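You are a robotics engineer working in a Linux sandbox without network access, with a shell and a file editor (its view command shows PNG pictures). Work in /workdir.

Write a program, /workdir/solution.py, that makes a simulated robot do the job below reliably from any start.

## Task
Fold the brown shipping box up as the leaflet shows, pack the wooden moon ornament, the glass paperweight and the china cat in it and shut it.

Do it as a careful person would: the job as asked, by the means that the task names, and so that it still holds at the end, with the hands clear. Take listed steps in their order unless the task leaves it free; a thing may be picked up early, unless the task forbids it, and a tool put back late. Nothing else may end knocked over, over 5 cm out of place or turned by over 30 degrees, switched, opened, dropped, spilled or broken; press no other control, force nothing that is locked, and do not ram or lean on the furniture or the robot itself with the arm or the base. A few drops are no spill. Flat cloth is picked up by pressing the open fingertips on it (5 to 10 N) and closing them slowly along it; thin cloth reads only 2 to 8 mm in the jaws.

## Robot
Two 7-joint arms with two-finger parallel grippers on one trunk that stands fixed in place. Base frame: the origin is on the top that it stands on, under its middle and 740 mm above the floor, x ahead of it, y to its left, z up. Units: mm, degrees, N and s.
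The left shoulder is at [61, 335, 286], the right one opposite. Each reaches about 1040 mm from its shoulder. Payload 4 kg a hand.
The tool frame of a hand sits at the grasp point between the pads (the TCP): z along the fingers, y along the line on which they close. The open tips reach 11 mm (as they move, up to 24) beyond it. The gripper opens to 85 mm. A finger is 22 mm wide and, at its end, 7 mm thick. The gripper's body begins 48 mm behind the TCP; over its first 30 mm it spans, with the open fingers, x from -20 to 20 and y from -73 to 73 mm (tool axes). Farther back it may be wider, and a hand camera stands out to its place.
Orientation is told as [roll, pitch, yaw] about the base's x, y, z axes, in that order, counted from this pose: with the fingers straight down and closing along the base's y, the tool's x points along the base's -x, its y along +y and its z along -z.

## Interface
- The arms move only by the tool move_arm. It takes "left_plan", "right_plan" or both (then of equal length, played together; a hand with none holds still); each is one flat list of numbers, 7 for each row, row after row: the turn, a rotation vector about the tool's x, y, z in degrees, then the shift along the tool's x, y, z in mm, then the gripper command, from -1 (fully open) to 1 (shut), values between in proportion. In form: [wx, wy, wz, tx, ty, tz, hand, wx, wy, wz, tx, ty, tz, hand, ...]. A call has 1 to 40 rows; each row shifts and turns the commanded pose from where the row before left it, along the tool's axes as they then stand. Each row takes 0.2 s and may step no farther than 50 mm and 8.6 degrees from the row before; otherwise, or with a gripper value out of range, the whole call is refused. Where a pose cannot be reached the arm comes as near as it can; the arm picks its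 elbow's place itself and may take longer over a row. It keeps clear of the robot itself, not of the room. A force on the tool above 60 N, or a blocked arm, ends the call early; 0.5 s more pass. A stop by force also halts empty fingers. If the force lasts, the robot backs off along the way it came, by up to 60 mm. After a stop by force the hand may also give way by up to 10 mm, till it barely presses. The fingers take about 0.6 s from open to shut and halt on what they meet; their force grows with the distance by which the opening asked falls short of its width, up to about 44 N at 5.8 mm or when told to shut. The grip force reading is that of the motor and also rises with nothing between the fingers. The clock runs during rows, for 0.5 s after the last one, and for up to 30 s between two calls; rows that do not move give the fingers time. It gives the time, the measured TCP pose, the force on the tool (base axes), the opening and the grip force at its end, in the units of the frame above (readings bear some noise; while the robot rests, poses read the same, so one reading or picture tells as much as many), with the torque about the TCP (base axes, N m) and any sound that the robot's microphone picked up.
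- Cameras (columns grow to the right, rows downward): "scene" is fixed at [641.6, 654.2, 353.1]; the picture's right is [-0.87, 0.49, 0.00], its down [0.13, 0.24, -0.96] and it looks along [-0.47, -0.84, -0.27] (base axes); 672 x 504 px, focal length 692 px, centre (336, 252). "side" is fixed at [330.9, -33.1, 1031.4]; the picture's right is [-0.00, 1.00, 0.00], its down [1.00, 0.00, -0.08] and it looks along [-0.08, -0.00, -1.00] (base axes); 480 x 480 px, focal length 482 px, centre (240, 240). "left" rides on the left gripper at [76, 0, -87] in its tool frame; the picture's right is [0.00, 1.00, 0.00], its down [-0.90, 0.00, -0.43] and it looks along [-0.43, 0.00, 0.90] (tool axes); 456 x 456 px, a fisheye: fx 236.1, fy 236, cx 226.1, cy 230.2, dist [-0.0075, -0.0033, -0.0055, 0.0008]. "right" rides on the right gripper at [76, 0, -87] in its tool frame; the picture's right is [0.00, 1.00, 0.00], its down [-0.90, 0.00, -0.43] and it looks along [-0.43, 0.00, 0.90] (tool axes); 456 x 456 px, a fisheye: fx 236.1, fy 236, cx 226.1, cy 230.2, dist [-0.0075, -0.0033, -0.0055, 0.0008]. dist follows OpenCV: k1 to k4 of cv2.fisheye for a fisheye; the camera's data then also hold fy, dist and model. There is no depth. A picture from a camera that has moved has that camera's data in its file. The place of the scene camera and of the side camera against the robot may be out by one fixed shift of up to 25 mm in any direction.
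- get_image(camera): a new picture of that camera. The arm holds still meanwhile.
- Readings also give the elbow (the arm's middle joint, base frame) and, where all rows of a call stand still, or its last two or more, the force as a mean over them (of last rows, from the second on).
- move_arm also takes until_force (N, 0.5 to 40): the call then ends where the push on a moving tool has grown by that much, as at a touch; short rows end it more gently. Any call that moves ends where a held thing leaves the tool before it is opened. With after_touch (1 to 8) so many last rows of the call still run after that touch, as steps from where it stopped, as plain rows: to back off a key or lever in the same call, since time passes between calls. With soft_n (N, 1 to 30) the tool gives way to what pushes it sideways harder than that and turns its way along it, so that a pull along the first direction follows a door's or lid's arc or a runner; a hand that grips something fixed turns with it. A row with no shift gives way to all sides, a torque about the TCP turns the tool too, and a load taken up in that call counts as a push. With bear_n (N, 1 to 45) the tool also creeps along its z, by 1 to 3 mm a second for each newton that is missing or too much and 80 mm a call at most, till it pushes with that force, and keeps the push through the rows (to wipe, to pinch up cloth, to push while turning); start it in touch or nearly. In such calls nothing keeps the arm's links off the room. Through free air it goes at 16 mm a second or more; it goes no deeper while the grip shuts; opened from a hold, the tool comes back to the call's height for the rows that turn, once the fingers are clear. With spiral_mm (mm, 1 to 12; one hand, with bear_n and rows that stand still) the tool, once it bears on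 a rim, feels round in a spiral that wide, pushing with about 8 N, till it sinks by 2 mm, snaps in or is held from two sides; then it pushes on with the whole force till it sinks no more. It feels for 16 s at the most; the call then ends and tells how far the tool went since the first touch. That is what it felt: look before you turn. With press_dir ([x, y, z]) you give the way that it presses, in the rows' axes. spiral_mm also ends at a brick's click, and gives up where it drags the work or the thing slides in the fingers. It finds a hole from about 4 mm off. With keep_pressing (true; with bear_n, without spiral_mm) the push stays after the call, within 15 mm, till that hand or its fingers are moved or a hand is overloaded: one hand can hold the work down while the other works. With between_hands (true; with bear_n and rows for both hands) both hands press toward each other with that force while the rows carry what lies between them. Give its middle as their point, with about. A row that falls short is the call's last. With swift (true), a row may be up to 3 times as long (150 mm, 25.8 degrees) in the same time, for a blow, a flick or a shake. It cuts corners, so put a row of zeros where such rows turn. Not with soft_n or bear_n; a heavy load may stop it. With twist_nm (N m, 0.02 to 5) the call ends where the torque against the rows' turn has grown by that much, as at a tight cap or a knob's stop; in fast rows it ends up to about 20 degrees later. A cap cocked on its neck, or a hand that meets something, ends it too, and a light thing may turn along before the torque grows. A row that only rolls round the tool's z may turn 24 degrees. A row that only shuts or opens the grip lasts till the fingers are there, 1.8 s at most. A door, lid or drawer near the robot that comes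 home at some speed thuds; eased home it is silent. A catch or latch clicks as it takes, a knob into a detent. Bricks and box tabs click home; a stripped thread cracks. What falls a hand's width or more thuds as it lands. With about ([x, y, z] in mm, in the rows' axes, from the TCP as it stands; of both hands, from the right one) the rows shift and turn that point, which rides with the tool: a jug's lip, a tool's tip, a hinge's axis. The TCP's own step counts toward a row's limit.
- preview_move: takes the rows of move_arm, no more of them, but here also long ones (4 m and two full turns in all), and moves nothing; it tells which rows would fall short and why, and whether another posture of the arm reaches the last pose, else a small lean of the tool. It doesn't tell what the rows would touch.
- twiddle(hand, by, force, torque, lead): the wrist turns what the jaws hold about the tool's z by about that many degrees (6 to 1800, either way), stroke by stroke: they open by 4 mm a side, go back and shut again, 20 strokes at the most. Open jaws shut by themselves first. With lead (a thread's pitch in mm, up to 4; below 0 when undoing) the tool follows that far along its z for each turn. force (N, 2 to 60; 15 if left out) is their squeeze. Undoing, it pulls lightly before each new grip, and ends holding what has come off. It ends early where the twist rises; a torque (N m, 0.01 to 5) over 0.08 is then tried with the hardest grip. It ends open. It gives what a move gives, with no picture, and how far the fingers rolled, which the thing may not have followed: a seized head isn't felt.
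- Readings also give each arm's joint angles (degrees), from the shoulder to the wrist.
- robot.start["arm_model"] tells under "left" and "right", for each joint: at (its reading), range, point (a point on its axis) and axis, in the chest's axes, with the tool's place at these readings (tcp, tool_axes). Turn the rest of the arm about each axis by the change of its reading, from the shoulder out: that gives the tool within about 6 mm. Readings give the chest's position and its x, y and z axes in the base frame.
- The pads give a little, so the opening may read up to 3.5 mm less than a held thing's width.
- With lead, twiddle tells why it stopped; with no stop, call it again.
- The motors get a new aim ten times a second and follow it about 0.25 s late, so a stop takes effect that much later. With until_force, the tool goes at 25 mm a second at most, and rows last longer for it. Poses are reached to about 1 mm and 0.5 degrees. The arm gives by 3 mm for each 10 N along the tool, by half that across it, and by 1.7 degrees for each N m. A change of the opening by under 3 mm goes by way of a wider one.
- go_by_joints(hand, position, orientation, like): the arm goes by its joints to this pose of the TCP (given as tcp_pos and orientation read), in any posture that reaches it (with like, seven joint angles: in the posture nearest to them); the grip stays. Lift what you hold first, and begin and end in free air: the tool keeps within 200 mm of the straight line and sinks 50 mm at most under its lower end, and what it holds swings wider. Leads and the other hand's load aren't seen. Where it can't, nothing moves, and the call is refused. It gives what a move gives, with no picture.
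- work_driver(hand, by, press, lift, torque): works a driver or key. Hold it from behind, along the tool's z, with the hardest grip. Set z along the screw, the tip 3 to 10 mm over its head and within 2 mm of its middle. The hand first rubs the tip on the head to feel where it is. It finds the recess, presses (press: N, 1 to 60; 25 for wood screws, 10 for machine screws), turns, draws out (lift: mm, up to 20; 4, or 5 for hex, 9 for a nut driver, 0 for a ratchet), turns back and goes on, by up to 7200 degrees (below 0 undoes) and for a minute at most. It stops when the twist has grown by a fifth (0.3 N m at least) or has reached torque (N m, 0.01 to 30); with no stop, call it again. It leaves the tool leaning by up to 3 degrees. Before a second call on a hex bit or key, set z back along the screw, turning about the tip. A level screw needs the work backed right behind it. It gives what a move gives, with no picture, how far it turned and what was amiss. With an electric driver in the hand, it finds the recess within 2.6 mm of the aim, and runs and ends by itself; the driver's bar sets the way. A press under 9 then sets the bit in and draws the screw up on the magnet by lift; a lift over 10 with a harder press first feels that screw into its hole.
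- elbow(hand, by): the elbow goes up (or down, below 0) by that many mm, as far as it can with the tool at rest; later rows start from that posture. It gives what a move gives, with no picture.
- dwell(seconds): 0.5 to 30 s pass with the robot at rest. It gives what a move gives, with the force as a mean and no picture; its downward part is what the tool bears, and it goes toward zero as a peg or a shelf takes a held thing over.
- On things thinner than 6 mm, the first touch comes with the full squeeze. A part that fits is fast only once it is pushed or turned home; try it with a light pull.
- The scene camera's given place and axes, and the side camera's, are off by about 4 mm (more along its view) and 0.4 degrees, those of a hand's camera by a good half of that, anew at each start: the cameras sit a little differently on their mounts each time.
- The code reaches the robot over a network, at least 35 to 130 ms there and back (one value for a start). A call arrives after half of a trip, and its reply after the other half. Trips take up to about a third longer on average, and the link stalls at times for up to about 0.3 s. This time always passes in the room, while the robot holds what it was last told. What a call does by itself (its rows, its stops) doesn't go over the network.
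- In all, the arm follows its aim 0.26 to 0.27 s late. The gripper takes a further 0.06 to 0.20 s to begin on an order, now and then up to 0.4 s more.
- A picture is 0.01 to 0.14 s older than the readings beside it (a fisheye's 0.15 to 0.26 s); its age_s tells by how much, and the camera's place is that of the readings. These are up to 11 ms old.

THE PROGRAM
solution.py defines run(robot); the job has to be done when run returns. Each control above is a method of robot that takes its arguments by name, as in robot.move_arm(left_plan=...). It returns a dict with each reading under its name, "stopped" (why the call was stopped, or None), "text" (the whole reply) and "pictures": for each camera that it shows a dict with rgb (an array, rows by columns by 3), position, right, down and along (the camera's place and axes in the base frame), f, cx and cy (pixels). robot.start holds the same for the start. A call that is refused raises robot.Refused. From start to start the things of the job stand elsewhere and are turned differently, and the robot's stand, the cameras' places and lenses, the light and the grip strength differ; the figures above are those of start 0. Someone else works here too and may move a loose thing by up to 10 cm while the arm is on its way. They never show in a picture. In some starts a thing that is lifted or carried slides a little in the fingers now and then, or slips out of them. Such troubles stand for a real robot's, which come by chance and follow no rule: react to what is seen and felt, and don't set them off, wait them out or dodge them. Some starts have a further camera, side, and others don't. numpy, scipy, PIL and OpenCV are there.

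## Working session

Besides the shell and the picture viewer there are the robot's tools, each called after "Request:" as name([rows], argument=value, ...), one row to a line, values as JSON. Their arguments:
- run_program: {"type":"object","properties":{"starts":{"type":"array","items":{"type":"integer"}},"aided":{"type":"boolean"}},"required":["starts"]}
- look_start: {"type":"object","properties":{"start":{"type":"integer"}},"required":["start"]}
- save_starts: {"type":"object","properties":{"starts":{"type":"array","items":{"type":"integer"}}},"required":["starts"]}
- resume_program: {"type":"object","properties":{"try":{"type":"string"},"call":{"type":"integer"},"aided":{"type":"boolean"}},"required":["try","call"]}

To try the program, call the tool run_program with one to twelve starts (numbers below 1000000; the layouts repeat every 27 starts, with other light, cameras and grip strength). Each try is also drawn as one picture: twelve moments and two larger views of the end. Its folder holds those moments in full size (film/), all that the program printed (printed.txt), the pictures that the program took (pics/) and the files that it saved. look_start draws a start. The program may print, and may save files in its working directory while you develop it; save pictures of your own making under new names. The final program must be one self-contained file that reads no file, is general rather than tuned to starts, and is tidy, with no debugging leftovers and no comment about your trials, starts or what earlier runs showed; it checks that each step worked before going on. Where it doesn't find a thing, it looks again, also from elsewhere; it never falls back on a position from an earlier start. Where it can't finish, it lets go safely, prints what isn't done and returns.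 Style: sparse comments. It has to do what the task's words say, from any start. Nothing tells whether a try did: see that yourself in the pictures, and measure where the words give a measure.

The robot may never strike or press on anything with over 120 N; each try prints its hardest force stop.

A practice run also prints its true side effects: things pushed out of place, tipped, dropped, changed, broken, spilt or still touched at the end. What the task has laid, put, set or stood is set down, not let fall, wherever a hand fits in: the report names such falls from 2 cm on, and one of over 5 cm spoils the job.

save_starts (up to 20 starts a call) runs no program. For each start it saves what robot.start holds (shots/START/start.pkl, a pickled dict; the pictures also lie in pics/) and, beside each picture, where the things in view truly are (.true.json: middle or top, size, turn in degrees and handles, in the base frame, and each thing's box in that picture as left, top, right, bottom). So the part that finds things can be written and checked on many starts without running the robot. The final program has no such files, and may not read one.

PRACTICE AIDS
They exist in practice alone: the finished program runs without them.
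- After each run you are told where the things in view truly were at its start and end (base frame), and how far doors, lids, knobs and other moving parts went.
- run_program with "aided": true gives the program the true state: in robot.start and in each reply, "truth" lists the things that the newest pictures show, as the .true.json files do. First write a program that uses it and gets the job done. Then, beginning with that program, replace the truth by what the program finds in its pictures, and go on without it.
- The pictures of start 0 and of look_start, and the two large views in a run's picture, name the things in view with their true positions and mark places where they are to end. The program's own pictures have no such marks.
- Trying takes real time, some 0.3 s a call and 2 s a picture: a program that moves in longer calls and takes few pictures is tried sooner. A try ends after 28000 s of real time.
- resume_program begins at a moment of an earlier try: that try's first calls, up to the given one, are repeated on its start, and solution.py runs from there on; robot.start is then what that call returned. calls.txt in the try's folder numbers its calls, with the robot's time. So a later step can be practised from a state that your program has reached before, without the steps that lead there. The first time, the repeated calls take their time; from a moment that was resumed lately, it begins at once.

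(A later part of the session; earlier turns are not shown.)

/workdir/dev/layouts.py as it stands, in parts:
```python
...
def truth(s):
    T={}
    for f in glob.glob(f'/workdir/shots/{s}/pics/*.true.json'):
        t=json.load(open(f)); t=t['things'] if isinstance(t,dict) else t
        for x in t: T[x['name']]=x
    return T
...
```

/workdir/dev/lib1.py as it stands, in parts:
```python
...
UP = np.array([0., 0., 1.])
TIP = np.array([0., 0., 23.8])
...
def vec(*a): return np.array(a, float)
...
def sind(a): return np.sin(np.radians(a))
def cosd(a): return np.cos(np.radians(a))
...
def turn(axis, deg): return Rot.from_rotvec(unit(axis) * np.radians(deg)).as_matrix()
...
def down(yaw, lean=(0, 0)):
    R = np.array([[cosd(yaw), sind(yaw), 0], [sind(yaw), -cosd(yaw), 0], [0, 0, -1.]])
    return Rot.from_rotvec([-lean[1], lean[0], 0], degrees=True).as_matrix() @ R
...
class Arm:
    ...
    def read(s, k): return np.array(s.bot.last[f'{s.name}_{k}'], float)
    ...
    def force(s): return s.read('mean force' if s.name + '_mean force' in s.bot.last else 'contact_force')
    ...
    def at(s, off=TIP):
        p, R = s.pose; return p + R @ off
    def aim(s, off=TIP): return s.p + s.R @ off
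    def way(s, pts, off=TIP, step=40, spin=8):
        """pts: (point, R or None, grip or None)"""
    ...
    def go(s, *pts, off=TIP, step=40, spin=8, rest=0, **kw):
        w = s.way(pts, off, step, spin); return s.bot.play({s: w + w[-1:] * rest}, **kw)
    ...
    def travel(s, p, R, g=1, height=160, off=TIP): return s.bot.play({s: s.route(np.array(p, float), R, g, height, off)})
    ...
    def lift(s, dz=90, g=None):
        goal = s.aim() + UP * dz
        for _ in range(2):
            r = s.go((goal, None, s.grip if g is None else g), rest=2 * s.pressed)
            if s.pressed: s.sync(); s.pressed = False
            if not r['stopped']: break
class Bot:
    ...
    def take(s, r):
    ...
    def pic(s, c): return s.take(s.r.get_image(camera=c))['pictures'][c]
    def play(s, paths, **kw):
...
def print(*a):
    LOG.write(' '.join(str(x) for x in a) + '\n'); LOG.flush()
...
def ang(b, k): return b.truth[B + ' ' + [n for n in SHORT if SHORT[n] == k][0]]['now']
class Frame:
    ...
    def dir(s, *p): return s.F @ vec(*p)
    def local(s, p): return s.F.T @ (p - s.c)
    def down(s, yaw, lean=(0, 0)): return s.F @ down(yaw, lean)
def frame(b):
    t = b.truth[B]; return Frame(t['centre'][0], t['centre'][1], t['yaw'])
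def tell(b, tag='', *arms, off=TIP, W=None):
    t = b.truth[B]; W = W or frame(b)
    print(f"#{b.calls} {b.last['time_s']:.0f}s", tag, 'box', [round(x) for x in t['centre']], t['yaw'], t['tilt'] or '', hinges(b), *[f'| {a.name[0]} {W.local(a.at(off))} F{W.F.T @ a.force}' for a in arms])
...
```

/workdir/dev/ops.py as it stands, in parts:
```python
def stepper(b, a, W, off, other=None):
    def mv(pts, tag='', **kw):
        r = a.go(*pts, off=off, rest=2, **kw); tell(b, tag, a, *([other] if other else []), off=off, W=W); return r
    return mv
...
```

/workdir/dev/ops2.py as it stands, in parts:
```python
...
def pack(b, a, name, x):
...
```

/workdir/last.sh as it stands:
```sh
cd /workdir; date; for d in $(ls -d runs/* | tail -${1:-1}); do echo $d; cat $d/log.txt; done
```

View /workdir/m1.png

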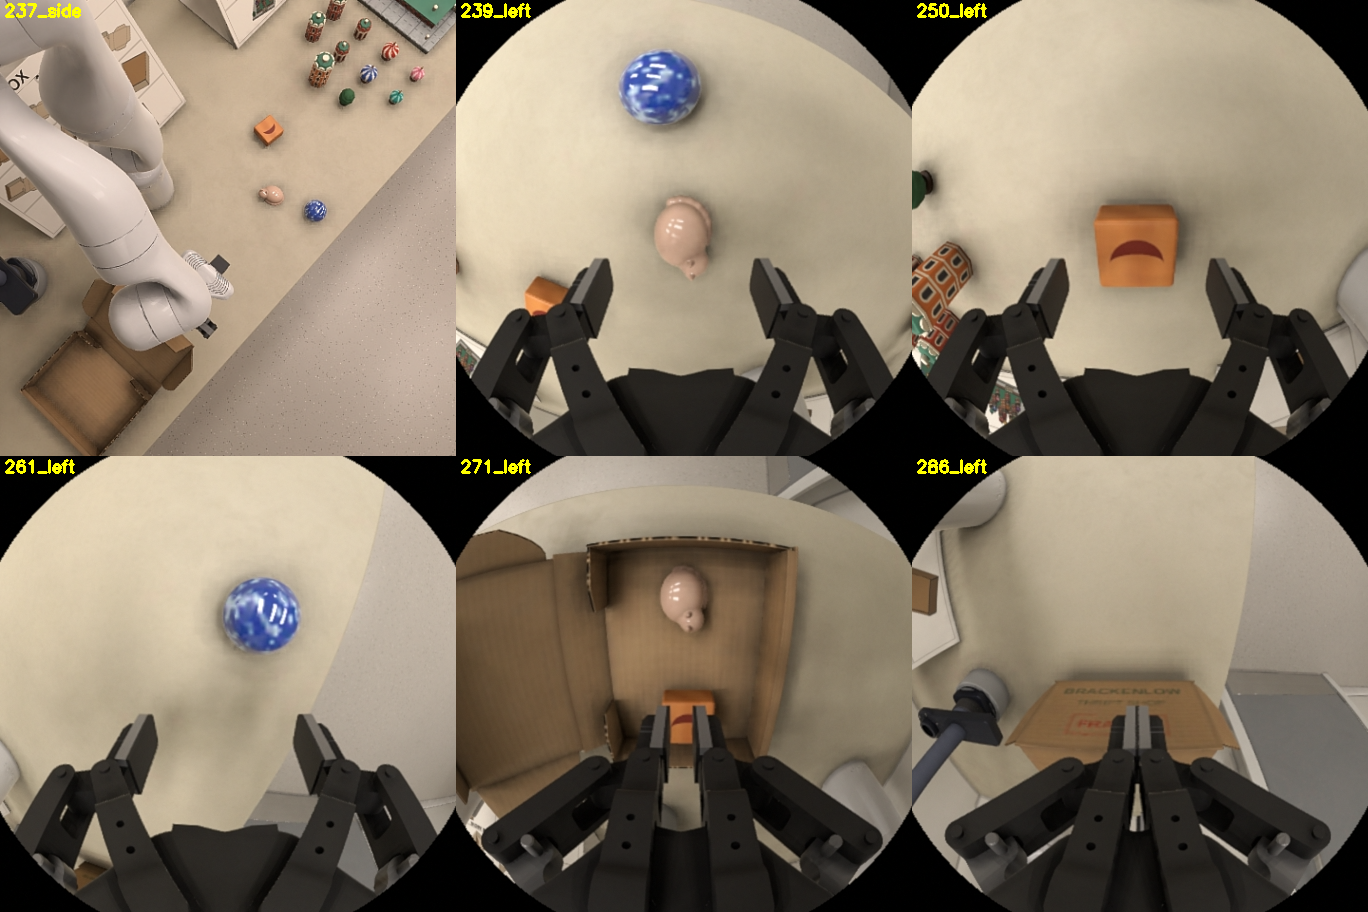

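```bash
cd /workdir; cat >> dev/ops2.py <<'E'
def squeeze_shut(b, plus, minus, s=100, r=22, yaws=(0, 0)):
    W = frame(b); arms = {1: plus, -1: minus}
    Rs = {k: W.down(y, (0, 15)) for k, y in zip((1, -1), yaws)}
    offs = {k: W.down(y).T @ W.dir(-k * 11, -4.5, 0) + TIP for k, y in zip((1, -1), yaws)}
    def P(k, bw, lid, x, d):
        f = bw + lid
        return W(k * x, 76.5 + 45 * cosd(bw) + s * cosd(f) - d * sind(f), 1.5 + 45 * sind(bw) + s * sind(f) + d * cosd(f))
    def mv(pts, tag):
        w = {a: a.way([P(k, *q) for q in pts], offs[k]) for k, a in arms.items()}
        b.play({a: p + p[-1:] * 2 for a, p in w.items()}); tell(b, tag, plus, minus, W=W)
    th = min(ang(b, 'RW'), ang(b, 'LW')) + 8
    x0, d0 = 96.1 + r * cosd(th), r * sind(th)
    for k, a in arms.items(): a.travel(P(k, 48, 32, x0, -20), Rs[k], 1, 240, offs[k])
    mv([(48, 32, x0, -10), (48, 32, x0, d0)], 'touch')
    mv([(48 + 42 * t, 32 + 21 * t, x0, d0) for t in (.1, .2, .3, .4)], 'push')
    mv([(48 + 42 * t, 32 + 21 * t, x0, d0) for t in (.5, .6)], 'push')
    for t, q in ((.65, .33), (.7, .66), (.75, 1)):
        a = th + (90 - th) * q
        mv([(48 + 42 * t, 32 + 21 * t, 96.1 + r * cosd(a) - 2.5 * q, r * sind(a))], 'fold')
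    mv([(81, 48, 91.5, r)], 'squeeze')
    b.pic(minus.name)
    mv([(86, 49, 91.5, r), (90, 50, 91.5, r)], 'down')
    for l in (56, 62, 68, 74):
        mv([(90, l - 3, 91.5, r), (90, l, 91.5, r)], 'down')
    b.pic(minus.name)
    mv([(90, 74, 96, r), (90, 74, 102, r), (90, 74, 115, r)], 'let go')
    b.take(b.r.dwell(seconds=5)); tell(b)
    minus.lift(120); plus.lift(120)
    minus.travel(W(-60, 260, 200), Rs[-1])
    W = frame(b); plus.travel(W(0, -40, 100), W.down(-90), 1, 170); mv = stepper(b, plus, W, TIP)
    for z in (80, 70, 60, 54, 49, 46, 43):
        mv([W(0, -40, z)], f'press {z}')
        if plus.force[2] > 10: break
    b.take(b.r.dwell(seconds=3))
    plus.go(plus.aim() + UP * 20, step=5); plus.lift(120); tell(b)
    b.take(b.r.dwell(seconds=20)); tell(b)
E
cat > dev/e14.py <<'E'
def run(robot):
    b = Bot(robot); L, R = b.left, b.right; b.pic('side'); b.pic('scene'); b.pic('right'); tell(b)
    W = frame(b); R.travel(W(160, -200, 200), W.down(-90))
    b.truth['glass paperweight'] = dict(centre=[361, 586, 16], yaw=0)
    pack(b, L, 'glass paperweight', -3); L.lift(100)
    squeeze_shut(b, R, L)
    b.pic('left'); b.pic('right')
E
cd dev; cat lib1.py ops.py ops2.py e14.py > ../solution.py
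```

```text
(no output)
```

Request:
resume_program(try="040_start17", call=240, aided=true)

```text
start 17: the program ran to its end; ended at 607 s after 50 calls; force stops 0; side effects: none; picture: runs/041_start17/film.png
truly, at the start (base frame, mm): brown shipping box middle [184.0, 147.0, 2.0], turned -10.0 degrees; wooden moon ornament middle [158.0, 597.0, 14.0], turned -8.0 degrees; brown shipping box inside top [184.0, 149.0, 3.0], turned -10.0 degrees; glass paperweight middle [352.0, 532.0, 16.0], turned -74.0 degrees; china cat middle [261.0, 494.0, 14.0], turned 14.0 degrees; brown shipping box right front ear middle [286.0, 26.0, 2.0], turned to -0.0 degrees (shut 90.0, open 0.0); brown shipping box right side middle [304.0, 127.0, 2.0], turned to 0.0 degrees (shut 90.0, open 0.0); brown shipping box front wall middle [167.0, 50.0, 2.0], turned to -0.0 degrees (shut 90.0, open 0.0); brown shipping box wall top middle [163.0, 24.0, 2.0], turned to -0.0 degrees (shut 90.0, open 0.0); brown shipping box inner wall middle [158.0, -1.0, 2.0], turned to 0.0 degrees (shut 90.0, open 0.0); brown shipping box right back ear middle [321.0, 224.0, 2.0], turned to 0.0 degrees (shut 90.0, open 0.0); brown shipping box lid flap middle [232.0, 426.0, 2.0], turned to 0.0 degrees (shut 90.0, open 0.0); brown shipping box right lid wing middle [328.0, 322.0, 2.0], turned to 0.0 degrees (shut 90.0, open 0.0); brown shipping box back wall middle [201.0, 245.0, 2.0], turned to -0.0 degrees (shut 90.0, open 0.0); model tree middle [235.0, 770.0, 22.0], turned 90.0 degrees; brown shipping box lid middle [217.0, 338.0, 2.0], turned to 0.0 degrees (shut 90.0, open 0.0)
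truly, at the end (base frame, mm): brown shipping box middle [242.0, -62.0, 2.0], turned -2.0 degrees; wooden moon ornament middle [185.0, -61.0, 17.0], turned -1.0 degrees; brown shipping box inside top [242.0, -61.0, 3.0], turned -2.0 degrees; glass paperweight middle [239.0, -62.0, 19.0], turned -68.0 degrees; china cat middle [298.0, -60.0, 17.0], turned -6.0 degrees; brown shipping box lid flap middle [247.0, 87.0, 167.0], turned to 96.0 degrees (shut 90.0, open 0.0); brown shipping box wall top middle [240.0, -136.0, 47.0], turned to 88.6 degrees (shut 90.0, open 0.0); brown shipping box inner wall middle [240.0, -132.0, 25.0], turned to 90.5 degrees (shut 90.0, open 0.0); brown shipping box lid middle [246.0, 77.0, 96.0], turned to 27.5 degrees (shut 90.0, open 0.0); brown shipping box front wall middle [240.0, -139.0, 24.0], turned to 89.3 degrees (shut 90.0, open 0.0); brown shipping box left lid wing middle [138.0, 72.0, 103.0], turned to 34.5 degrees (shut 90.0, open 0.0); brown shipping box left side middle [143.0, -60.0, 24.0], turned to 89.1 degrees (shut 90.0, open 0.0); brown shipping box right side middle [341.0, -65.0, 24.0], turned to 91.1 degrees (shut 90.0, open 0.0); brown shipping box right lid wing middle [353.0, 64.0, 104.0], turned to 43.6 degrees (shut 90.0, open 0.0); brown shipping box left back ear middle [171.0, 15.0, 24.0], turned to 86.2 degrees (shut 90.0, open 0.0); brown shipping box right back ear middle [318.0, 10.0, 23.0], turned to 88.0 degrees (shut 90.0, open 0.0)
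truly, parts that move: brown shipping box right front ear turns from 90 (shut) to 0 (open) degrees: -0 at the start, -0 to -0 on the way, -0 at the end; brown shipping box right side turns from 90 (shut) to 0 (open) degrees: 0 at the start, 0 to 91.2 on the way, 91.1 at the end; brown shipping box front wall turns from 90 (shut) to 0 (open) degrees: -0 at the start, -0 to 89.5 on the way, 89.3 at the end; brown shipping box wall top turns from 90 (shut) to 0 (open) degrees: -0 at the start, -0 to 88.7 on the way, 88.6 at the end; brown shipping box inner wall turns from 90 (shut) to 0 (open) degrees: 0 at the start, 0 to 90.5 on the way, 90.5 at the end; brown shipping box right back ear turns from 90 (shut) to 0 (open) degrees: 0 at the start, 0 to 92.4 on the way, 88 at the end; brown shipping box lid flap turns from 90 (shut) to 0 (open) degrees: 0 at the start, 0 to 172 on the way, 96 at the end; brown shipping box right lid wing turns from 90 (shut) to 0 (open) degrees: 0 at the start, 0 to 92.2 on the way, 43.6 at the end
```

```bash
cd /workdir; ./last.sh | cut -c1-230 | sed 's/RBE=.. LBE=.. //; s/FW=.. WT=.. IW=.. //'; ls runs/041_start17/pics | tail -12
```

```text
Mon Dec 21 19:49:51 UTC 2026
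runs/041_start17
#3 503s  box [263, -58, 2] 1.0  RS=91 LS=89 RBE=88 BW=49 LID=32 FL=96 RW=35 LW=35
glass paperweight {'centre': [361, 586, 16], 'yaw': 0} gap 47.4 47.4 [-0.3 -0.  -0.7]
#12 525s set box [263, -58, 2] 1.0  RS=91 LS=89 BW=49 LID=32 FL=96 RW=35 LW=35 | l [-2.5  0.4 26.1] F[-0.  -0.2  0.3]
[-6.   0.1 19. ]
RESYNC 16 right 112.0 4.0 [ 33.4  53.8 -66.1  56.   49.7 107.6 -85.4] ['right hand out of reach, approached as far as the arm can: row 13 (row 13: the arm would meet the other arm; short by 17.0 mm and 4.0 degrees)']
RESYNC 17 left 210.5 15.0 [ 92.9  25.5  44.2  95.8 -19.1  66.4 -44.7] ['left hand out of reach, approached as far as the arm can: row 1 (row 1: the arm would meet the other arm; short by 37.0 mm and 0.0 degrees)']
#18 540s touch box [242, -62, 2] -2.0  RS=91 LS=89 BW=40 LID=28 FL=96 RW=44 LW=34 | r [122.9 111.5 135.6] F[ 0.2 -0.   0. ] | l [-123.3  111.9  135.6] F[-0.2 -0.3  0.2]
#19 542s push box [242, -62, 2] -2.0  RS=91 LS=89 BW=40 LID=28 FL=96 RW=44 LW=34 | r [124.9  59.1 134.9] F[-0.1 -0.2 -0.1] | l [-123.3   59.1  134.7] F[-0.  -0.2 -0.2]
#20 544s push box [242, -62, 2] -2.0  RS=91 LS=89 BW=40 LID=28 FL=96 RW=44 LW=34 | r [124.5  33.9 126.4] F[ 0.1 -0.  -0. ] | l [-123.5   35.1  126.3] F[-0.2 -0.  -0.2]
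#21 545s fold box [242, -62, 2] -2.0  RS=91 LS=89 BW=40 LID=28 FL=96 RW=44 LW=34 | r [119.1  24.7 120.6] F[-0.2 -0.1 -0.4] | l [-117.7   25.5  120.4] F[-0.1 -0.3  0.1]
#22 546s fold box [242, -62, 2] -2.0  RS=91 LS=89 BW=40 LID=28 FL=96 RW=44 LW=34 | r [112.5  16.9 115.9] F[-0.4 -0.1 -0.5] | l [-111.1   18.1  116.4] F[ 0.  -0.3  0.1]
#23 547s fold box [242, -62, 2] -2.0  RS=91 LS=89 BW=40 LID=28 FL=96 RW=44 LW=34 | r [105.2   9.8 112.2] F[ 0.2 -0.1  0.1] | l [-104.1   11.6  110.9] F[ 0.1 -0.4  0.1]
#24 548s squeeze box [242, -62, 2] -2.0  RS=91 LS=89 BW=40 LID=28 FL=96 RW=44 LW=34 | r [102.9   6.8 110. ] F[ 0.2 -0.1 -0.1] | l [-101.4    8.6  108.4] F[ 0.  -0.5 -0. ]
#26 550s down box [242, -62, 2] -2.0  RS=91 LS=89 BW=40 LID=28 FL=96 RW=44 LW=34 | r [103.9 -11.1  93.4] F[-0.  -0.  -0.1] | l [-102.3   -8.4   92.6] F[-0.1 -0.2 -0.1]
#27 551s down box [242, -62, 2] -2.0  RS=91 LS=89 BW=40 LID=28 FL=96 RW=44 LW=34 | r [103.9 -15.6  83. ] F[-0.1  0.1 -0.3] | l [-102.   -13.4   83.3] F[ 0.2  0.1 -0. ]
#28 553s down box [242, -62, 2] -2.0  RS=91 LS=89 BW=40 LID=28 FL=96 RW=44 LW=34 | r [103.4 -19.6  73.9] F[ 0.1 -0.2 -0.2] | l [-102.4  -16.2   73.4] F[-0.1 -0.  -0.1]
#29 554s down box [242, -62, 2] -2.0  RS=91 LS=89 BW=40 LID=28 FL=96 RW=44 LW=34 | r [103.3 -21.   62.9] F[-0.2  0.1  0.1] | l [-102.3  -18.7   62.6] F[ 0.2  0.4 -0.3]
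#30 555s down box [242, -62, 2] -2.0  RS=91 LS=89 BW=40 LID=28 FL=96 RW=44 LW=34 | r [102.6 -21.7  53. ] F[ 0.   0.1 -0.2] | l [-102.5  -19.9   52.3] F[ 0.2 -0.2  0.1]
#32 557s let go box [242, -62, 2] -2.0  RS=91 LS=89 BW=40 LID=28 FL=96 RW=44 LW=34 | r [127.4 -22.1  52.9] F[ 0.5 -0.  -0. ] | l [-126.1  -20.8   51.9] F[-0.3 -0.1 -0.2]
#33 563s  box [242, -62, 2] -2.0  RS=91 LS=89 BW=40 LID=28 FL=96 RW=44 LW=34
#38 573s press 80 box [242, -62, 2] -2.0  RS=91 LS=89 BW=40 LID=28 FL=96 RW=44 LW=34 | r [ -1.4 -39.9  80.4] F[ 0.4 -0.1 -0.6]
#39 574s press 70 box [242, -62, 2] -2.0  RS=91 LS=89 BW=40 LID=28 FL=96 RW=44 LW=34 | r [ -1.1 -39.5  70.9] F[ 0.1 -0.2 -0.4]
#40 575s press 60 box [242, -62, 2] -2.0  RS=91 LS=89 BW=40 LID=28 FL=96 RW=44 LW=34 | r [ -0.1 -38.9  61.1] F[-0.   0.3 -0.8]
#41 576s press 54 box [242, -62, 2] -2.0  RS=91 LS=89 BW=40 LID=28 FL=96 RW=44 LW=34 | r [ -0.5 -37.9  54.8] F[-0.1 -0.6 -0.1]
#42 578s press 49 box [242, -62, 2] -2.0  RS=91 LS=89 BW=40 LID=28 FL=96 RW=44 LW=34 | r [ -0.8 -39.2  49.9] F[-0.1  0.  -0.3]
#43 579s press 46 box [242, -62, 2] -2.0  RS=91 LS=89 BW=40 LID=28 FL=96 RW=44 LW=34 | r [ -0.6 -39.1  47.2] F[ 0.4  0.1 -0. ]
#44 580s press 43 box [242, -62, 2] -2.0  RS=91 LS=89 BW=40 LID=28 FL=96 RW=44 LW=34 | r [  0.1 -39.7  43.8] F[ 0.1 -0.2 -0.2]
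#47 586s  box [242, -62, 2] -2.0  RS=91 LS=89 BW=40 LID=28 FL=96 RW=44 LW=34
#48 607s  box [242, -62, 2] -2.0  RS=91 LS=89 BW=40 LID=28 FL=96 RW=44 LW=34
291_right.json
291_right.png
294_left.json
294_left.png
314_left.json
314_left.png
320_left.json
320_left.png
340_left.json
340_left.png
341_right.json
341_right.png
```

```bash
cd /workdir/dev; python3 - <<'E'
s=open('ops2.py').read()
s=s.replace("for k, a in arms.items(): a.travel(P(k, 48, 32, x0, -20), Rs[k], 1, 240, offs[k])","for k in (-1, 1): arms[k].travel(P(k, 48, 32, x0, -20), Rs[k], 1, 240, offs[k])")
open('ops2.py','w').write(s)
E
cat > e14.py <<'E'
def run(robot):
    b = Bot(robot); L, R = b.left, b.right; b.pic('side'); b.pic('scene'); b.pic('right'); tell(b)
    squeeze_shut(b, R, L)
    b.pic('left'); b.pic('right')
E
cat lib1.py ops.py ops2.py e14.py > ../solution.py; grep -n "" ../runs/041_start17/calls.txt | sed -n '238,260p'
```

```text
238:238 503.1 s move_arm
239:239 503.2 s get_image
240:240 503.3 s get_image
241:241 503.4 s get_image
242:242 503.5 s get_image
243:243 503.6 s get_image
244:244 505.4 s move_arm
245:245 510.0 s move_arm
246:246 510.1 s get_image
247:247 511.3 s move_arm
248:248 513.3 s move_arm
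249:249 515.1 s move_arm
250:250 522.5 s move_arm
251:251 523.6 s move_arm
252:252 524.9 s move_arm
253:253 526.9 s move_arm
254:254 528.3 s move_arm
255:255 529.6 s move_arm
256:256 537.2 s move_arm
257:257 538.0 s move_arm
258:258 540.2 s move_arm
259:259 542.0 s move_arm
260:260 543.5 s move_arm
```

Request:
resume_program(try="041_start17", call=255, aided=true)

```text
start 17: the program ran to its end; ended at 608 s after 38 calls; force stops 0; side effects: none; picture: runs/042_start17/film.png
truly, at the start (base frame, mm): brown shipping box middle [184.0, 147.0, 2.0], turned -10.0 degrees; wooden moon ornament middle [158.0, 597.0, 14.0], turned -8.0 degrees; brown shipping box inside top [184.0, 149.0, 3.0], turned -10.0 degrees; glass paperweight middle [352.0, 532.0, 16.0], turned -74.0 degrees; china cat middle [261.0, 494.0, 14.0], turned 14.0 degrees; brown shipping box right front ear middle [286.0, 26.0, 2.0], turned to -0.0 degrees (shut 90.0, open 0.0); brown shipping box right side middle [304.0, 127.0, 2.0], turned to 0.0 degrees (shut 90.0, open 0.0); brown shipping box front wall middle [167.0, 50.0, 2.0], turned to -0.0 degrees (shut 90.0, open 0.0); brown shipping box wall top middle [163.0, 24.0, 2.0], turned to -0.0 degrees (shut 90.0, open 0.0); brown shipping box inner wall middle [158.0, -1.0, 2.0], turned to 0.0 degrees (shut 90.0, open 0.0); brown shipping box right back ear middle [321.0, 224.0, 2.0], turned to 0.0 degrees (shut 90.0, open 0.0); brown shipping box lid flap middle [232.0, 426.0, 2.0], turned to 0.0 degrees (shut 90.0, open 0.0); brown shipping box right lid wing middle [328.0, 322.0, 2.0], turned to 0.0 degrees (shut 90.0, open 0.0); brown shipping box back wall middle [201.0, 245.0, 2.0], turned to -0.0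 degrees (shut 90.0, open 0.0); model tree middle [235.0, 770.0, 22.0], turned 90.0 degrees; brown shipping box lid middle [217.0, 338.0, 2.0], turned to 0.0 degrees (shut 90.0, open 0.0)
truly, at the end (base frame, mm): brown shipping box middle [269.0, -64.0, 2.0], turned 0.0 degrees; wooden moon ornament middle [210.0, -64.0, 17.0], turned -1.0 degrees; brown shipping box inside top [269.0, -62.0, 3.0], turned 0.0 degrees; glass paperweight middle [264.0, -64.0, 19.0], turned -68.0 degrees; china cat middle [323.0, -61.0, 17.0], turned -4.0 degrees; brown shipping box lid flap middle [270.0, -4.0, 171.0], turned to 97.5 degrees (shut 90.0, open 0.0); brown shipping box wall top middle [269.0, -138.0, 47.0], turned to 80.7 degrees (shut 90.0, open 0.0); brown shipping box lid middle [270.0, 27.0, 106.0], turned to 50.8 degrees (shut 90.0, open 0.0); brown shipping box inner wall middle [269.0, -134.0, 26.0], turned to 98.3 degrees (shut 90.0, open 0.0); brown shipping box front wall middle [269.0, -141.0, 24.0], turned to 89.4 degrees (shut 90.0, open 0.0); brown shipping box right lid wing middle [381.0, 26.0, 109.0], turned to 1.6 degrees (shut 90.0, open 0.0); brown shipping box left lid wing middle [158.0, 28.0, 109.0], turned to -0.9 degrees (shut 90.0, open 0.0); brown shipping box right side middle [369.0, -65.0, 24.0], turned to 88.5 degrees (shut 90.0, open 0.0); brown shipping box left side middle [170.0, -63.0, 24.0], turned to 88.5 degrees (shut 90.0, open 0.0); brown shipping box right back ear middle [344.0, 9.0, 25.0], turned to 88.2 degrees (shut 90.0, open 0.0); brown shipping box left back ear middle [195.0, 11.0, 25.0], turned to 86.4 degrees (shut 90.0, open 0.0)
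truly, parts that move: brown shipping box right front ear turns from 90 (shut) to 0 (open) degrees: -0 at the start, -0 to -0 on the way, -0 at the end; brown shipping box right side turns from 90 (shut) to 0 (open) degrees: 0 at the start, 0 to 91.1 on the way, 88.5 at the end; brown shipping box front wall turns from 90 (shut) to 0 (open) degrees: -0 at the start, -0 to 89.4 on the way, 89.4 at the end; brown shipping box wall top turns from 90 (shut) to 0 (open) degrees: -0 at the start, -0 to 88.6 on the way, 80.7 at the end; brown shipping box inner wall turns from 90 (shut) to 0 (open) degrees: 0 at the start, 0 to 98.3 on the way, 98.3 at the end; brown shipping box right back ear turns from 90 (shut) to 0 (open) degrees: 0 at the start, 0 to 105.3 on the way, 88.2 at the end; brown shipping box lid flap turns from 90 (shut) to 0 (open) degrees: 0 at the start, 0 to 97.5 on the way, 97.5 at the end; brown shipping box right lid wing turns from 90 (shut) to 0 (open) degrees: 0 at the start, -18.3 to 45 on the way, 1.6 at the end
```

```bash
cd /workdir; ./last.sh | cut -c1-230 | sed 's/RBE=.. LBE=.. //; s/FW=.. WT=.. IW=.. //'; ls runs/042_start17/pics/*.png | tail -4
```

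```text
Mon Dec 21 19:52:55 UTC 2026
runs/042_start17
#3 530s  box [263, -58, 2] 1.0  RS=91 LS=89 LBE=86 BW=49 LID=32 FL=96 RW=35 LW=35
#6 540s touch box [263, -58, 2] 1.0  RS=91 LS=89 BW=51 LID=32 FL=96 RW=38 LW=35 | r [123.1 113.8 134.6] F[ 0.  -0.4 -0.1] | l [-124.2  115.   135. ] F[ 0.3 -0.4 -0.1]
#7 542s push box [263, -58, 2] 1.0  RS=91 LS=89 BW=67 LID=38 FL=96 RW=41 LW=41 | r [123.7  60.2 134.4] F[ 0.2 -0.3  0. ] | l [-123.2   61.5  132.9] F[-0.3 -0.2 -0.2]
#8 544s push box [263, -58, 2] 1.0  RS=91 LS=89 BW=75 LID=42 FL=96 RW=42 LW=41 | r [124.2  34.2 125.2] F[-0.1 -0.4 -0.3] | l [-124.3   36.   124.3] F[ 0.1  0.2 -0.2]
#9 545s fold box [263, -58, 2] 1.0  RS=91 LS=89 BW=79 LID=44 FL=96 RW=45 LW=44 | r [118.4  25.5 120.2] F[ 0.7  0.2 -0.3] | l [-119.1   27.2  118.4] F[-0.9 -0.2 -0.2]
#10 546s fold box [263, -59, 2] 1.0  RS=91 LS=89 BW=84 LID=47 FL=96 RW=45 LW=45 | r [112.5  17.5 114.4] F[ 1.1  0.1 -0.1] | l [-112.5   19.4  114. ] F[-0.4  0.1  0.1]
#11 547s fold box [263, -59, 2] 1.0  RS=91 LS=89 BW=87 LID=50 FL=96 RW=45 LW=45 | r [106.   11.1 110.7] F[0.6 0.2 0. ] | l [-105.8   12.7  110.4] F[-1.3  0.1  0.3]
#12 548s squeeze box [263, -60, 2] 1.0  RS=91 LS=89 BW=89 LID=50 FL=96 RW=45 LW=45 | r [105.3   7.9 108.2] F[3.8 0.1 0.3] | l [-105.2    9.2  108.1] F[-3.6 -0.3  0.9]
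#14 550s down box [264, -65, 2] 1.0  RS=90 LS=89 BW=91 LID=60 FL=96 RW=29 LW=28 | r [105.7  -9.6  92.9] F[4.1 0.4 0.1] | l [-104.9   -8.6   92.5] F[-5.1  1.1  2.6]
#15 551s down box [264, -65, 2] 1.0  RS=90 LS=89 RBE=101 LBE=100 BW=91 LID=66 FL=96 RW=20 LW=18 | r [105.5 -14.6  83.7] F[ 5.6  0.3 -1.1] | l [-104.8  -13.7   83.2] F[-4.8  1.   4.7]
#16 553s down box [264, -65, 2] 1.0  RS=90 LS=89 RBE=104 LBE=104 BW=91 LID=72 FL=96 RW=10 LW=9 | r [105.7 -18.   73.6] F[ 5.  -0.6  0.3] | l [-104.8  -17.6   73.2] F[-4.6  0.6  4.1]
#17 554s down box [264, -65, 2] 1.0  RS=90 LS=89 RBE=105 LBE=105 BW=91 LID=79 FL=98 | r [105.7 -19.9  63.6] F[4.8 0.1 2.4] | l [-104.8  -20.    63.5] F[-3.7  0.2  3.9]
#18 555s down box [264, -65, 2] 1.0  RS=89 LS=89 RBE=104 LBE=106 BW=91 LID=89 FL=98 RW=-18 LW=-18 | r [101.2 -21.2  53.7] F[-2.  -1.   6.8] | l [-100.5  -21.5   53.9] F[ 2.2 -0.7  4.9]
#20 557s let go box [264, -65, 1] 1.0  RS=89 LS=89 RBE=104 LBE=106 BW=91 LID=88 FL=98 RW=-14 LW=-14 | r [118.2 -20.1  57.9] F[-14.8  -0.   17.1] | l [-118.1  -22.9   58.6] F[11.3  0.9 12.9]
#21 563s  box [264, -65, 1] 1.0  RS=88 LS=88 RBE=104 LBE=105 BW=91 LID=88 FL=98 RW=-12 LW=-12
RESYNC 22 left 20.3 0.2 [ 95.5  15.3  23.  119.9 -18.   32.7 -61.1] ['left hand out of reach, approached as far as the arm can: row 3 (row 3: the arm would meet the other arm; short by 20.0 mm and 0.0 degrees)']
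#26 574s press 80 box [269, -64, 2] 0.0  RS=88 LS=88 BW=50 LID=51 FL=98 RW=2 LW=-1 | r [  0.5 -39.6  79.1] F[-0.   0.  -0.4]
#27 575s press 70 box [269, -64, 2] 0.0  RS=88 LS=88 BW=50 LID=51 FL=98 RW=2 LW=-1 | r [  0.1 -38.9  69.5] F[ 0.1 -0.   0. ]
#28 577s press 60 box [269, -64, 2] 0.0  RS=88 LS=88 BW=50 LID=51 FL=98 RW=2 LW=-1 | r [ -0.5 -39.3  59.6] F[-0.1 -0.1 -0.3]
#29 578s press 54 box [269, -64, 2] 0.0  RS=88 LS=88 BW=50 LID=51 FL=98 RW=2 LW=-1 | r [ -0.4 -38.7  54. ] F[-0.1  0.3  0.2]
#30 579s press 49 box [269, -64, 2] 0.0  RS=88 LS=88 BW=50 LID=51 FL=98 RW=2 LW=-1 | r [ -0.7 -39.3  49.1] F[-0.   0.2 -0.2]
#31 580s press 46 box [269, -64, 2] 0.0  RS=88 LS=88 BW=50 LID=51 FL=98 RW=2 LW=-1 | r [  0.1 -39.9  46.1] F[-0.1 -0.1 -0.2]
#32 581s press 43 box [269, -64, 2] 0.0  RS=88 LS=88 BW=50 LID=51 FL=98 RW=2 LW=-1 | r [ -0.9 -40.2  42.6] F[-0.2 -0.1  0. ]
#35 588s  box [269, -64, 2] 0.0  RS=88 LS=88 BW=50 LID=51 FL=98 RW=2 LW=-1
#36 608s  box [269, -64, 2] 0.0  RS=88 LS=88 BW=50 LID=51 FL=98 RW=2 LW=-1
runs/042_start17/pics/319_left.png
runs/042_start17/pics/325_left.png
runs/042_start17/pics/345_left.png
runs/042_start17/pics/346_right.png
```

```bash
cd /workdir; cat >> dev/ops2.py <<'E'
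def squeeze_shut(b, plus, minus, s=88, yaws=(0, 0), grip=91.8):
    W = frame(b); arms = {1: plus, -1: minus}; Y = dict(zip((1, -1), yaws))
    offs = {k: W.down(y).T @ W.dir(-k * 11, 0, 0) + TIP for k, y in Y.items()}
    def P(k, bw, lid, x, d, lean):
        f = bw + lid
        return W(k * x, 76.5 + 45 * cosd(bw) + s * cosd(f) - d * sind(f), 1.5 + 45 * sind(bw) + s * sind(f) + d * cosd(f)), W.down(Y[k], (0, lean))
    def mv(pts, tag):
        w = {a: a.way([P(k, *q) for q in pts], offs[k]) for k, a in arms.items()}
        b.play({a: p + p[-1:] * 2 for a, p in w.items()}); tell(b, tag, plus, minus, W=W)
    th = min(ang(b, 'RW'), ang(b, 'LW')); bw, lid = ang(b, 'BW'), ang(b, 'LID')
    x0, d0 = 96 + 37.4 * cosd(th), 37.4 * sind(th) - 13
    l0 = 90 - (bw + lid + 32)
    for k in (-1, 1): arms[k].travel(*P(k, bw, lid, x0 + 12, d0, l0), 1, 240, offs[k])
    d = 20
    for q in (.25, .5, .75, 1):
        a = th + (90 - th) * q
        mv([(bw, lid, 96 + 37.4 * cosd(a) - 2 * q, d0 + (d - d0) * q, l0)], 'fold')
    mv([(bw, lid, grip, d, l0)], 'squeeze')
    b.pic(minus.name)
    S = lambda t: (bw + (90 - bw) * t, lid + (48 - lid) * t, grip, d, l0 * (1 - t))
    for t in (.25, .5, .75, 1): mv([S(t - .16), S(t - .08), S(t)], 'close')
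    for l in (54, 60, 66, 73):
        mv([(90, l - 3, grip, d, 0), (90, l, grip, d, 0)], 'down')
    b.pic(minus.name)
    mv([(90, 73, 96, d, 0), (90, 73, 102, d, 0), (90, 73, 115, d, 0)], 'let go')
    b.take(b.r.dwell(seconds=5)); tell(b)
    plus.lift(120); minus.lift(120)
    minus.travel(W(-60, 260, 200), W.down(Y[-1]))
    W = frame(b); plus.travel(W(0, -40, 100), W.down(-90), 1, 170); mv = stepper(b, plus, W, TIP)
    for z in (80, 70, 60, 54, 49, 46, 43):
        mv([W(0, -40, z)], f'press {z}')
        if plus.force[2] > 10: break
    b.take(b.r.dwell(seconds=3))
    plus.go(plus.aim() + UP * 20, step=5); plus.lift(120); tell(b)
    b.take(b.r.dwell(seconds=20)); tell(b)
E
cd dev; cat lib1.py ops.py ops2.py e14.py > ../solution.py
```

```text
(no output)
```

Request:
resume_program(try="041_start17", call=255, aided=true)

```text
start 17: the program ran to its end; ended at 605 s after 39 calls; force stops 0; side effects: none; picture: runs/043_start17/film.png
truly, at the start (base frame, mm): brown shipping box middle [184.0, 147.0, 2.0], turned -10.0 degrees; wooden moon ornament middle [158.0, 597.0, 14.0], turned -8.0 degrees; brown shipping box inside top [184.0, 149.0, 3.0], turned -10.0 degrees; glass paperweight middle [352.0, 532.0, 16.0], turned -74.0 degrees; china cat middle [261.0, 494.0, 14.0], turned 14.0 degrees; brown shipping box right front ear middle [286.0, 26.0, 2.0], turned to -0.0 degrees (shut 90.0, open 0.0); brown shipping box right side middle [304.0, 127.0, 2.0], turned to 0.0 degrees (shut 90.0, open 0.0); brown shipping box front wall middle [167.0, 50.0, 2.0], turned to -0.0 degrees (shut 90.0, open 0.0); brown shipping box wall top middle [163.0, 24.0, 2.0], turned to -0.0 degrees (shut 90.0, open 0.0); brown shipping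 box inner wall middle [158.0, -1.0, 2.0], turned to 0.0 degrees (shut 90.0, open 0.0); brown shipping box right back ear middle [321.0, 224.0, 2.0], turned to 0.0 degrees (shut 90.0, open 0.0); brown shipping box lid flap middle [232.0, 426.0, 2.0], turned to 0.0 degrees (shut 90.0, open 0.0); brown shipping box right lid wing middle [328.0, 322.0, 2.0], turned to 0.0 degrees (shut 90.0, open 0.0); brown shipping box back wall middle [201.0, 245.0, 2.0], turned to -0.0 degrees (shut 90.0, open 0.0); model tree middle [235.0, 770.0, 22.0], turned 90.0 degrees; brown shipping box lid middle [217.0, 338.0, 2.0], turned to 0.0 degrees (shut 90.0, open 0.0)
truly, at the end (base frame, mm): brown shipping box middle [262.0, -60.0, 2.0], turned 1.0 degrees; wooden moon ornament middle [202.0, -61.0, 17.0], turned 1.0 degrees; brown shipping box inside top [262.0, -58.0, 3.0], turned 1.0 degrees; glass paperweight middle [255.0, -59.0, 19.0], turned -67.0 degrees; china cat middle [315.0, -56.0, 17.0], turned -3.0 degrees; brown shipping box lid flap middle [261.0, 62.0, 176.0], turned to 95.9 degrees (shut 90.0, open 0.0); brown shipping box wall top middle [263.0, -133.0, 47.0], turned to 88.6 degrees (shut 90.0, open 0.0); brown shipping box inner wall middle [263.0, -129.0, 25.0], turned to 90.5 degrees (shut 90.0, open 0.0); brown shipping box front wall middle [263.0, -137.0, 24.0], turned to 89.3 degrees (shut 90.0, open 0.0); brown shipping box lid middle [261.0, 64.0, 104.0], turned to 30.5 degrees (shut 90.0, open 0.0); brown shipping box left lid wing middle [156.0, 50.0, 110.0], turned to 53.5 degrees (shut 90.0, open 0.0); brown shipping box right lid wing middle [366.0, 53.0, 110.0], turned to 53.2 degrees (shut 90.0, open 0.0); brown shipping box right side middle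 [361.0, -58.0, 24.0], turned to 91.0 degrees (shut 90.0, open 0.0); brown shipping box left side middle [163.0, -61.0, 24.0], turned to 89.1 degrees (shut 90.0, open 0.0); brown shipping box left back ear middle [187.0, 14.0, 24.0], turned to 86.3 degrees (shut 90.0, open 0.0); brown shipping box right back ear middle [334.0, 15.0, 23.0], turned to 88.1 degrees (shut 90.0, open 0.0)
truly, parts that move: brown shipping box right front ear turns from 90 (shut) to 0 (open) degrees: -0 at the start, -0 to -0 on the way, -0 at the end; brown shipping box right side turns from 90 (shut) to 0 (open) degrees: 0 at the start, 0 to 91.1 on the way, 91 at the end; brown shipping box front wall turns from 90 (shut) to 0 (open) degrees: -0 at the start, -0 to 89.3 on the way, 89.3 at the end; brown shipping box wall top turns from 90 (shut) to 0 (open) degrees: -0 at the start, -0 to 88.6 on the way, 88.6 at the end; brown shipping box inner wall turns from 90 (shut) to 0 (open) degrees: 0 at the start, 0 to 90.5 on the way, 90.5 at the end; brown shipping box right back ear turns from 90 (shut) to 0 (open) degrees: 0 at the start, 0 to 88.2 on the way, 88.1 at the end; brown shipping box lid flap turns from 90 (shut) to 0 (open) degrees: 0 at the start, 0 to 95.9 on the way, 95.9 at the end; brown shipping box right lid wing turns from 90 (shut) to 0 (open) degrees: 0 at the start, 0 to 94.3 on the way, 53.2 at the end
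```

```bash
cd /workdir; ./last.sh | cut -c1-230 | sed 's/RBE=.. LBE=.. //; s/FW=.. WT=.. IW=.. //'; ls runs/043_start17/pics/*.png | tail -4
```

```text
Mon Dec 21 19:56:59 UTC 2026
runs/043_start17
#3 530s  box [263, -58, 2] 1.0  RS=91 LS=89 LBE=86 BW=49 LID=32 FL=96 RW=35 LW=35
#6 538s fold box [263, -58, 2] 1.0  RS=91 LS=89 BW=47 LID=31 FL=96 RW=46 LW=46 | r [131.7 111.1 124.4] F[ 0.8  0.1 -0.1] | l [-132.6  111.9  123.9] F[-0.6 -0.   0.3]
#7 539s fold box [263, -58, 2] 1.0  RS=91 LS=89 BW=46 LID=30 FL=96 RW=62 LW=61 | r [124.1 108.8 125.4] F[ 1.6 -0.3 -0.1] | l [-124.7  109.6  125.1] F[-1.4  0.3  0.3]
#8 540s fold box [263, -58, 2] 1.0  RS=91 LS=89 BW=45 LID=32 FL=96 RW=77 LW=75 | r [115.4 104.5 125.5] F[ 2.3 -0.2  0.3] | l [-116.1  106.4  125.3] F[-2.4 -0.1  0.3]
#9 541s fold box [263, -58, 2] 1.0  RS=91 LS=89 BW=46 LID=32 FL=96 RW=90 LW=89 | r [107.2 102.4 126. ] F[ 3.7  0.4 -0.5] | l [-107.3  104.   125.4] F[-3.5 -0.4  0.4]
#10 542s squeeze box [263, -58, 2] 1.0  RS=91 LS=89 BW=45 LID=32 FL=96 RW=93 LW=92 | r [106.1 101.6 126.1] F[5.2 0.1 0.2] | l [-105.9  103.3  125.2] F[-4.6  0.2  2.1]
#12 544s close box [263, -58, 2] 1.0  RS=91 LS=89 LFE=90 BW=54 LID=37 FL=96 RW=94 LW=94 | r [104.9  72.9 127.1] F[4.3 0.1 0.4] | l [-105.2   74.2  126.5] F[-4.3  0.5  0.2]
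#13 546s close box [263, -60, 2] 1.0  RS=91 LS=89 LFE=90 BW=57 LID=44 FL=96 RW=93 LW=95 | r [104.7  45.3 121.3] F[ 3.5 -0.1  2.4] | l [-104.3   45.6  120.6] F[-3.9  1.   0.5]
#14 547s close box [263, -60, 2] 1.0  RS=91 LS=89 LFE=90 BW=55 LID=53 FL=96 RW=89 LW=90 | r [103.5  19.5 108.8] F[ 3.5 -0.4  1.6] | l [-103.6   20.3  108.4] F[-2.7  0.1  1.6]
#15 549s close box [262, -60, 2] 1.0  RS=91 LS=89 LFE=90 BW=55 LID=30 FL=96 RW=53 LW=54 | r [103.3  -1.1  91.6] F[ 0.3 -0.  -0.2] | l [-103.4   -1.1   90.3] F[ 0.1 -0.3  0. ]
#16 550s down box [262, -60, 2] 1.0  RS=91 LS=89 LFE=90 BW=55 LID=30 FL=96 RW=53 LW=54 | r [103.1  -6.2  83. ] F[ 0.4 -0.   0.1] | l [-102.7   -6.    81.9] F[ 0.3 -0.  -0. ]
#17 552s down box [262, -60, 2] 1.0  RS=91 LS=89 LFE=90 BW=46 LID=30 FL=96 RW=53 LW=54 | r [103.   -9.7  73.5] F[-0.2  0.   0.1] | l [-102.9   -8.7   72.2] F[ 0.3  0.1 -0.1]
#18 553s down box [262, -60, 2] 1.0  RS=91 LS=89 LFE=90 BW=46 LID=30 FL=96 RW=53 LW=54 | r [102.7 -12.1  64.2] F[ 0.1  0.1 -0.2] | l [-103.9  -10.3   64.2] F[-0.2 -0.   0.1]
#19 554s down box [262, -60, 2] 1.0  RS=91 LS=89 LFE=90 BW=46 LID=30 FL=96 RW=53 LW=54 | r [102.9 -13.8  53.7] F[-0.2  0.2 -0.2] | l [-103.   -11.8   53.7] F[-0.   0.1 -0.1]
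#21 556s let go box [262, -60, 2] 1.0  RS=91 LS=89 LFE=90 BW=46 LID=30 FL=96 RW=53 LW=54 | r [126.3 -14.4  54. ] F[0.1 0.4 0.1] | l [-126.8  -12.2   53.4] F[-0.5 -0.4 -0. ]
#22 562s  box [262, -60, 2] 1.0  RS=91 LS=89 LFE=90 BW=46 LID=30 FL=96 RW=53 LW=54
#27 571s press 80 box [262, -60, 2] 1.0  RS=91 LS=89 LFE=90 BW=46 LID=30 FL=96 RW=53 LW=54 | r [  0.1 -38.7  79.8] F[ 0.2  0.2 -0.6]
#28 572s press 70 box [262, -60, 2] 1.0  RS=91 LS=89 LFE=90 BW=46 LID=30 FL=96 RW=53 LW=54 | r [ -0.5 -39.1  70.3] F[ 0.  -0.2 -0.1]
#29 573s press 60 box [262, -60, 2] 1.0  RS=91 LS=89 LFE=90 BW=46 LID=30 FL=96 RW=53 LW=54 | r [ -0.2 -39.   60.1] F[-0.   0.3 -0.5]
#30 575s press 54 box [262, -60, 2] 1.0  RS=91 LS=89 LFE=90 BW=46 LID=30 FL=96 RW=53 LW=54 | r [ -0.2 -39.8  54.6] F[-0.2 -0.1 -0.1]
#31 576s press 49 box [262, -60, 2] 1.0  RS=91 LS=89 LFE=90 BW=46 LID=30 FL=96 RW=53 LW=54 | r [  0.2 -40.2  49.2] F[0.3 0.4 0.1]
#32 577s press 46 box [262, -60, 2] 1.0  RS=91 LS=89 LFE=90 BW=46 LID=30 FL=96 RW=53 LW=54 | r [ -0.6 -40.6  46.1] F[-0.1  0.1 -0. ]
#33 578s press 43 box [262, -60, 2] 1.0  RS=91 LS=89 LFE=90 BW=46 LID=30 FL=96 RW=53 LW=54 | r [ -0.6 -40.3  42.7] F[ 0.4 -0.1 -0.2]
#36 584s  box [262, -60, 2] 1.0  RS=91 LS=89 LFE=90 BW=46 LID=30 FL=96 RW=53 LW=54
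#37 605s  box [262, -60, 2] 1.0  RS=91 LS=89 LFE=90 BW=46 LID=30 FL=96 RW=53 LW=54
runs/043_start17/pics/317_left.png
runs/043_start17/pics/326_left.png
runs/043_start17/pics/346_left.png
runs/043_start17/pics/347_right.png
```

```bash
cd /workdir; cat >> dev/ops2.py <<'E'
def squeeze_shut(b, plus, minus, s=86, yaws=(0, 0), d=17):
    W = frame(b); arms = {1: plus, -1: minus}; Y = dict(zip((1, -1), yaws))
    offs = {k: W.down(y).T @ W.dir(-k * 11, 0, 0) + TIP for k, y in Y.items()}
    def P(k, bw, lid, x, d, lean):
        f = bw + lid
        return W(k * x, 76.5 + 45 * cosd(bw) + s * cosd(f) - d * sind(f), 1.5 + 45 * sind(bw) + s * sind(f) + d * cosd(f)), W.F @ turn((1, 0, 0), -lean) @ down(Y[k], (3 * k, 0))
    def mv(pts, tag):
        w = {a: a.way([P(k, *q) for q in pts], offs[k]) for k, a in arms.items()}
        b.play({a: p + p[-1:] * 2 for a, p in w.items()}); tell(b, tag, plus, minus, W=W)
        bw, f = ang(b, 'BW'), ang(b, 'BW') + ang(b, 'LID'); q = frame(b).local(plus.at())[1:] - vec(76.5 + 45 * cosd(bw), 1.5 + 45 * sind(bw))
        print('   s,d', round(q @ vec(cosd(f), sind(f))), round(q @ vec(-sind(f), cosd(f))))
    th = min(ang(b, 'RW'), ang(b, 'LW')); bw, lid = ang(b, 'BW'), ang(b, 'LID')
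    D = lambda a: d - 37.4 * (1 - sind(a))
    l0 = 90 - (bw + lid + 36)
    for k in (-1, 1): arms[k].travel(*P(k, bw, lid, 108 + 37.4 * cosd(th), D(th), l0), 1, 240, offs[k])
    for q in (0, .25, .5, .75, 1):
        a = th + (90 - th) * q
        mv([(bw, lid, 96 + 37.4 * cosd(a) - 3.5 * q, D(a), l0)], 'fold')
    grip = 92.5
    for _ in range(2):
        half = sum(k * W.local(a.at(offs[k]))[0] for k, a in arms.items()) / 2
        grip -= half - 95.3; print('half', half, grip)
        mv([(bw, lid, grip, d, l0)], 'squeeze')
    b.pic(minus.name)
    S = lambda t: (bw + (90 - bw) * t, lid + (48 - lid) * t, grip, d, l0 * (1 - t))
    for t in (.25, .5, .75, 1): mv([S(t - .16), S(t - .08), S(t)], 'close')
    for l in (54, 60, 66, 74):
        mv([(90, l - 3, grip, d, 0), (90, l, grip, d, 0)], 'down')
    b.pic(minus.name)
    mv([(90, 74, 96, d, 0), (90, 74, 102, d, 0), (90, 74, 115, d, 0)], 'let go')
    b.take(b.r.dwell(seconds=5)); tell(b)
    plus.lift(120); minus.lift(120)
    minus.travel(W(-60, 260, 200), W.down(Y[-1]))
    W = frame(b); plus.travel(W(0, -40, 100), W.down(-90), 1, 170); mv = stepper(b, plus, W, TIP)
    for z in (80, 70, 60, 54, 49, 46, 43):
        mv([W(0, -40, z)], f'press {z}')
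        if plus.force[2] > 10: break
    b.take(b.r.dwell(seconds=3))
    plus.go(plus.aim() + UP * 20, step=5); plus.lift(120); tell(b)
    b.take(b.r.dwell(seconds=20)); tell(b)
E
cd dev; cat lib1.py ops.py ops2.py e14.py > ../solution.py
```

```text
(no output)
```

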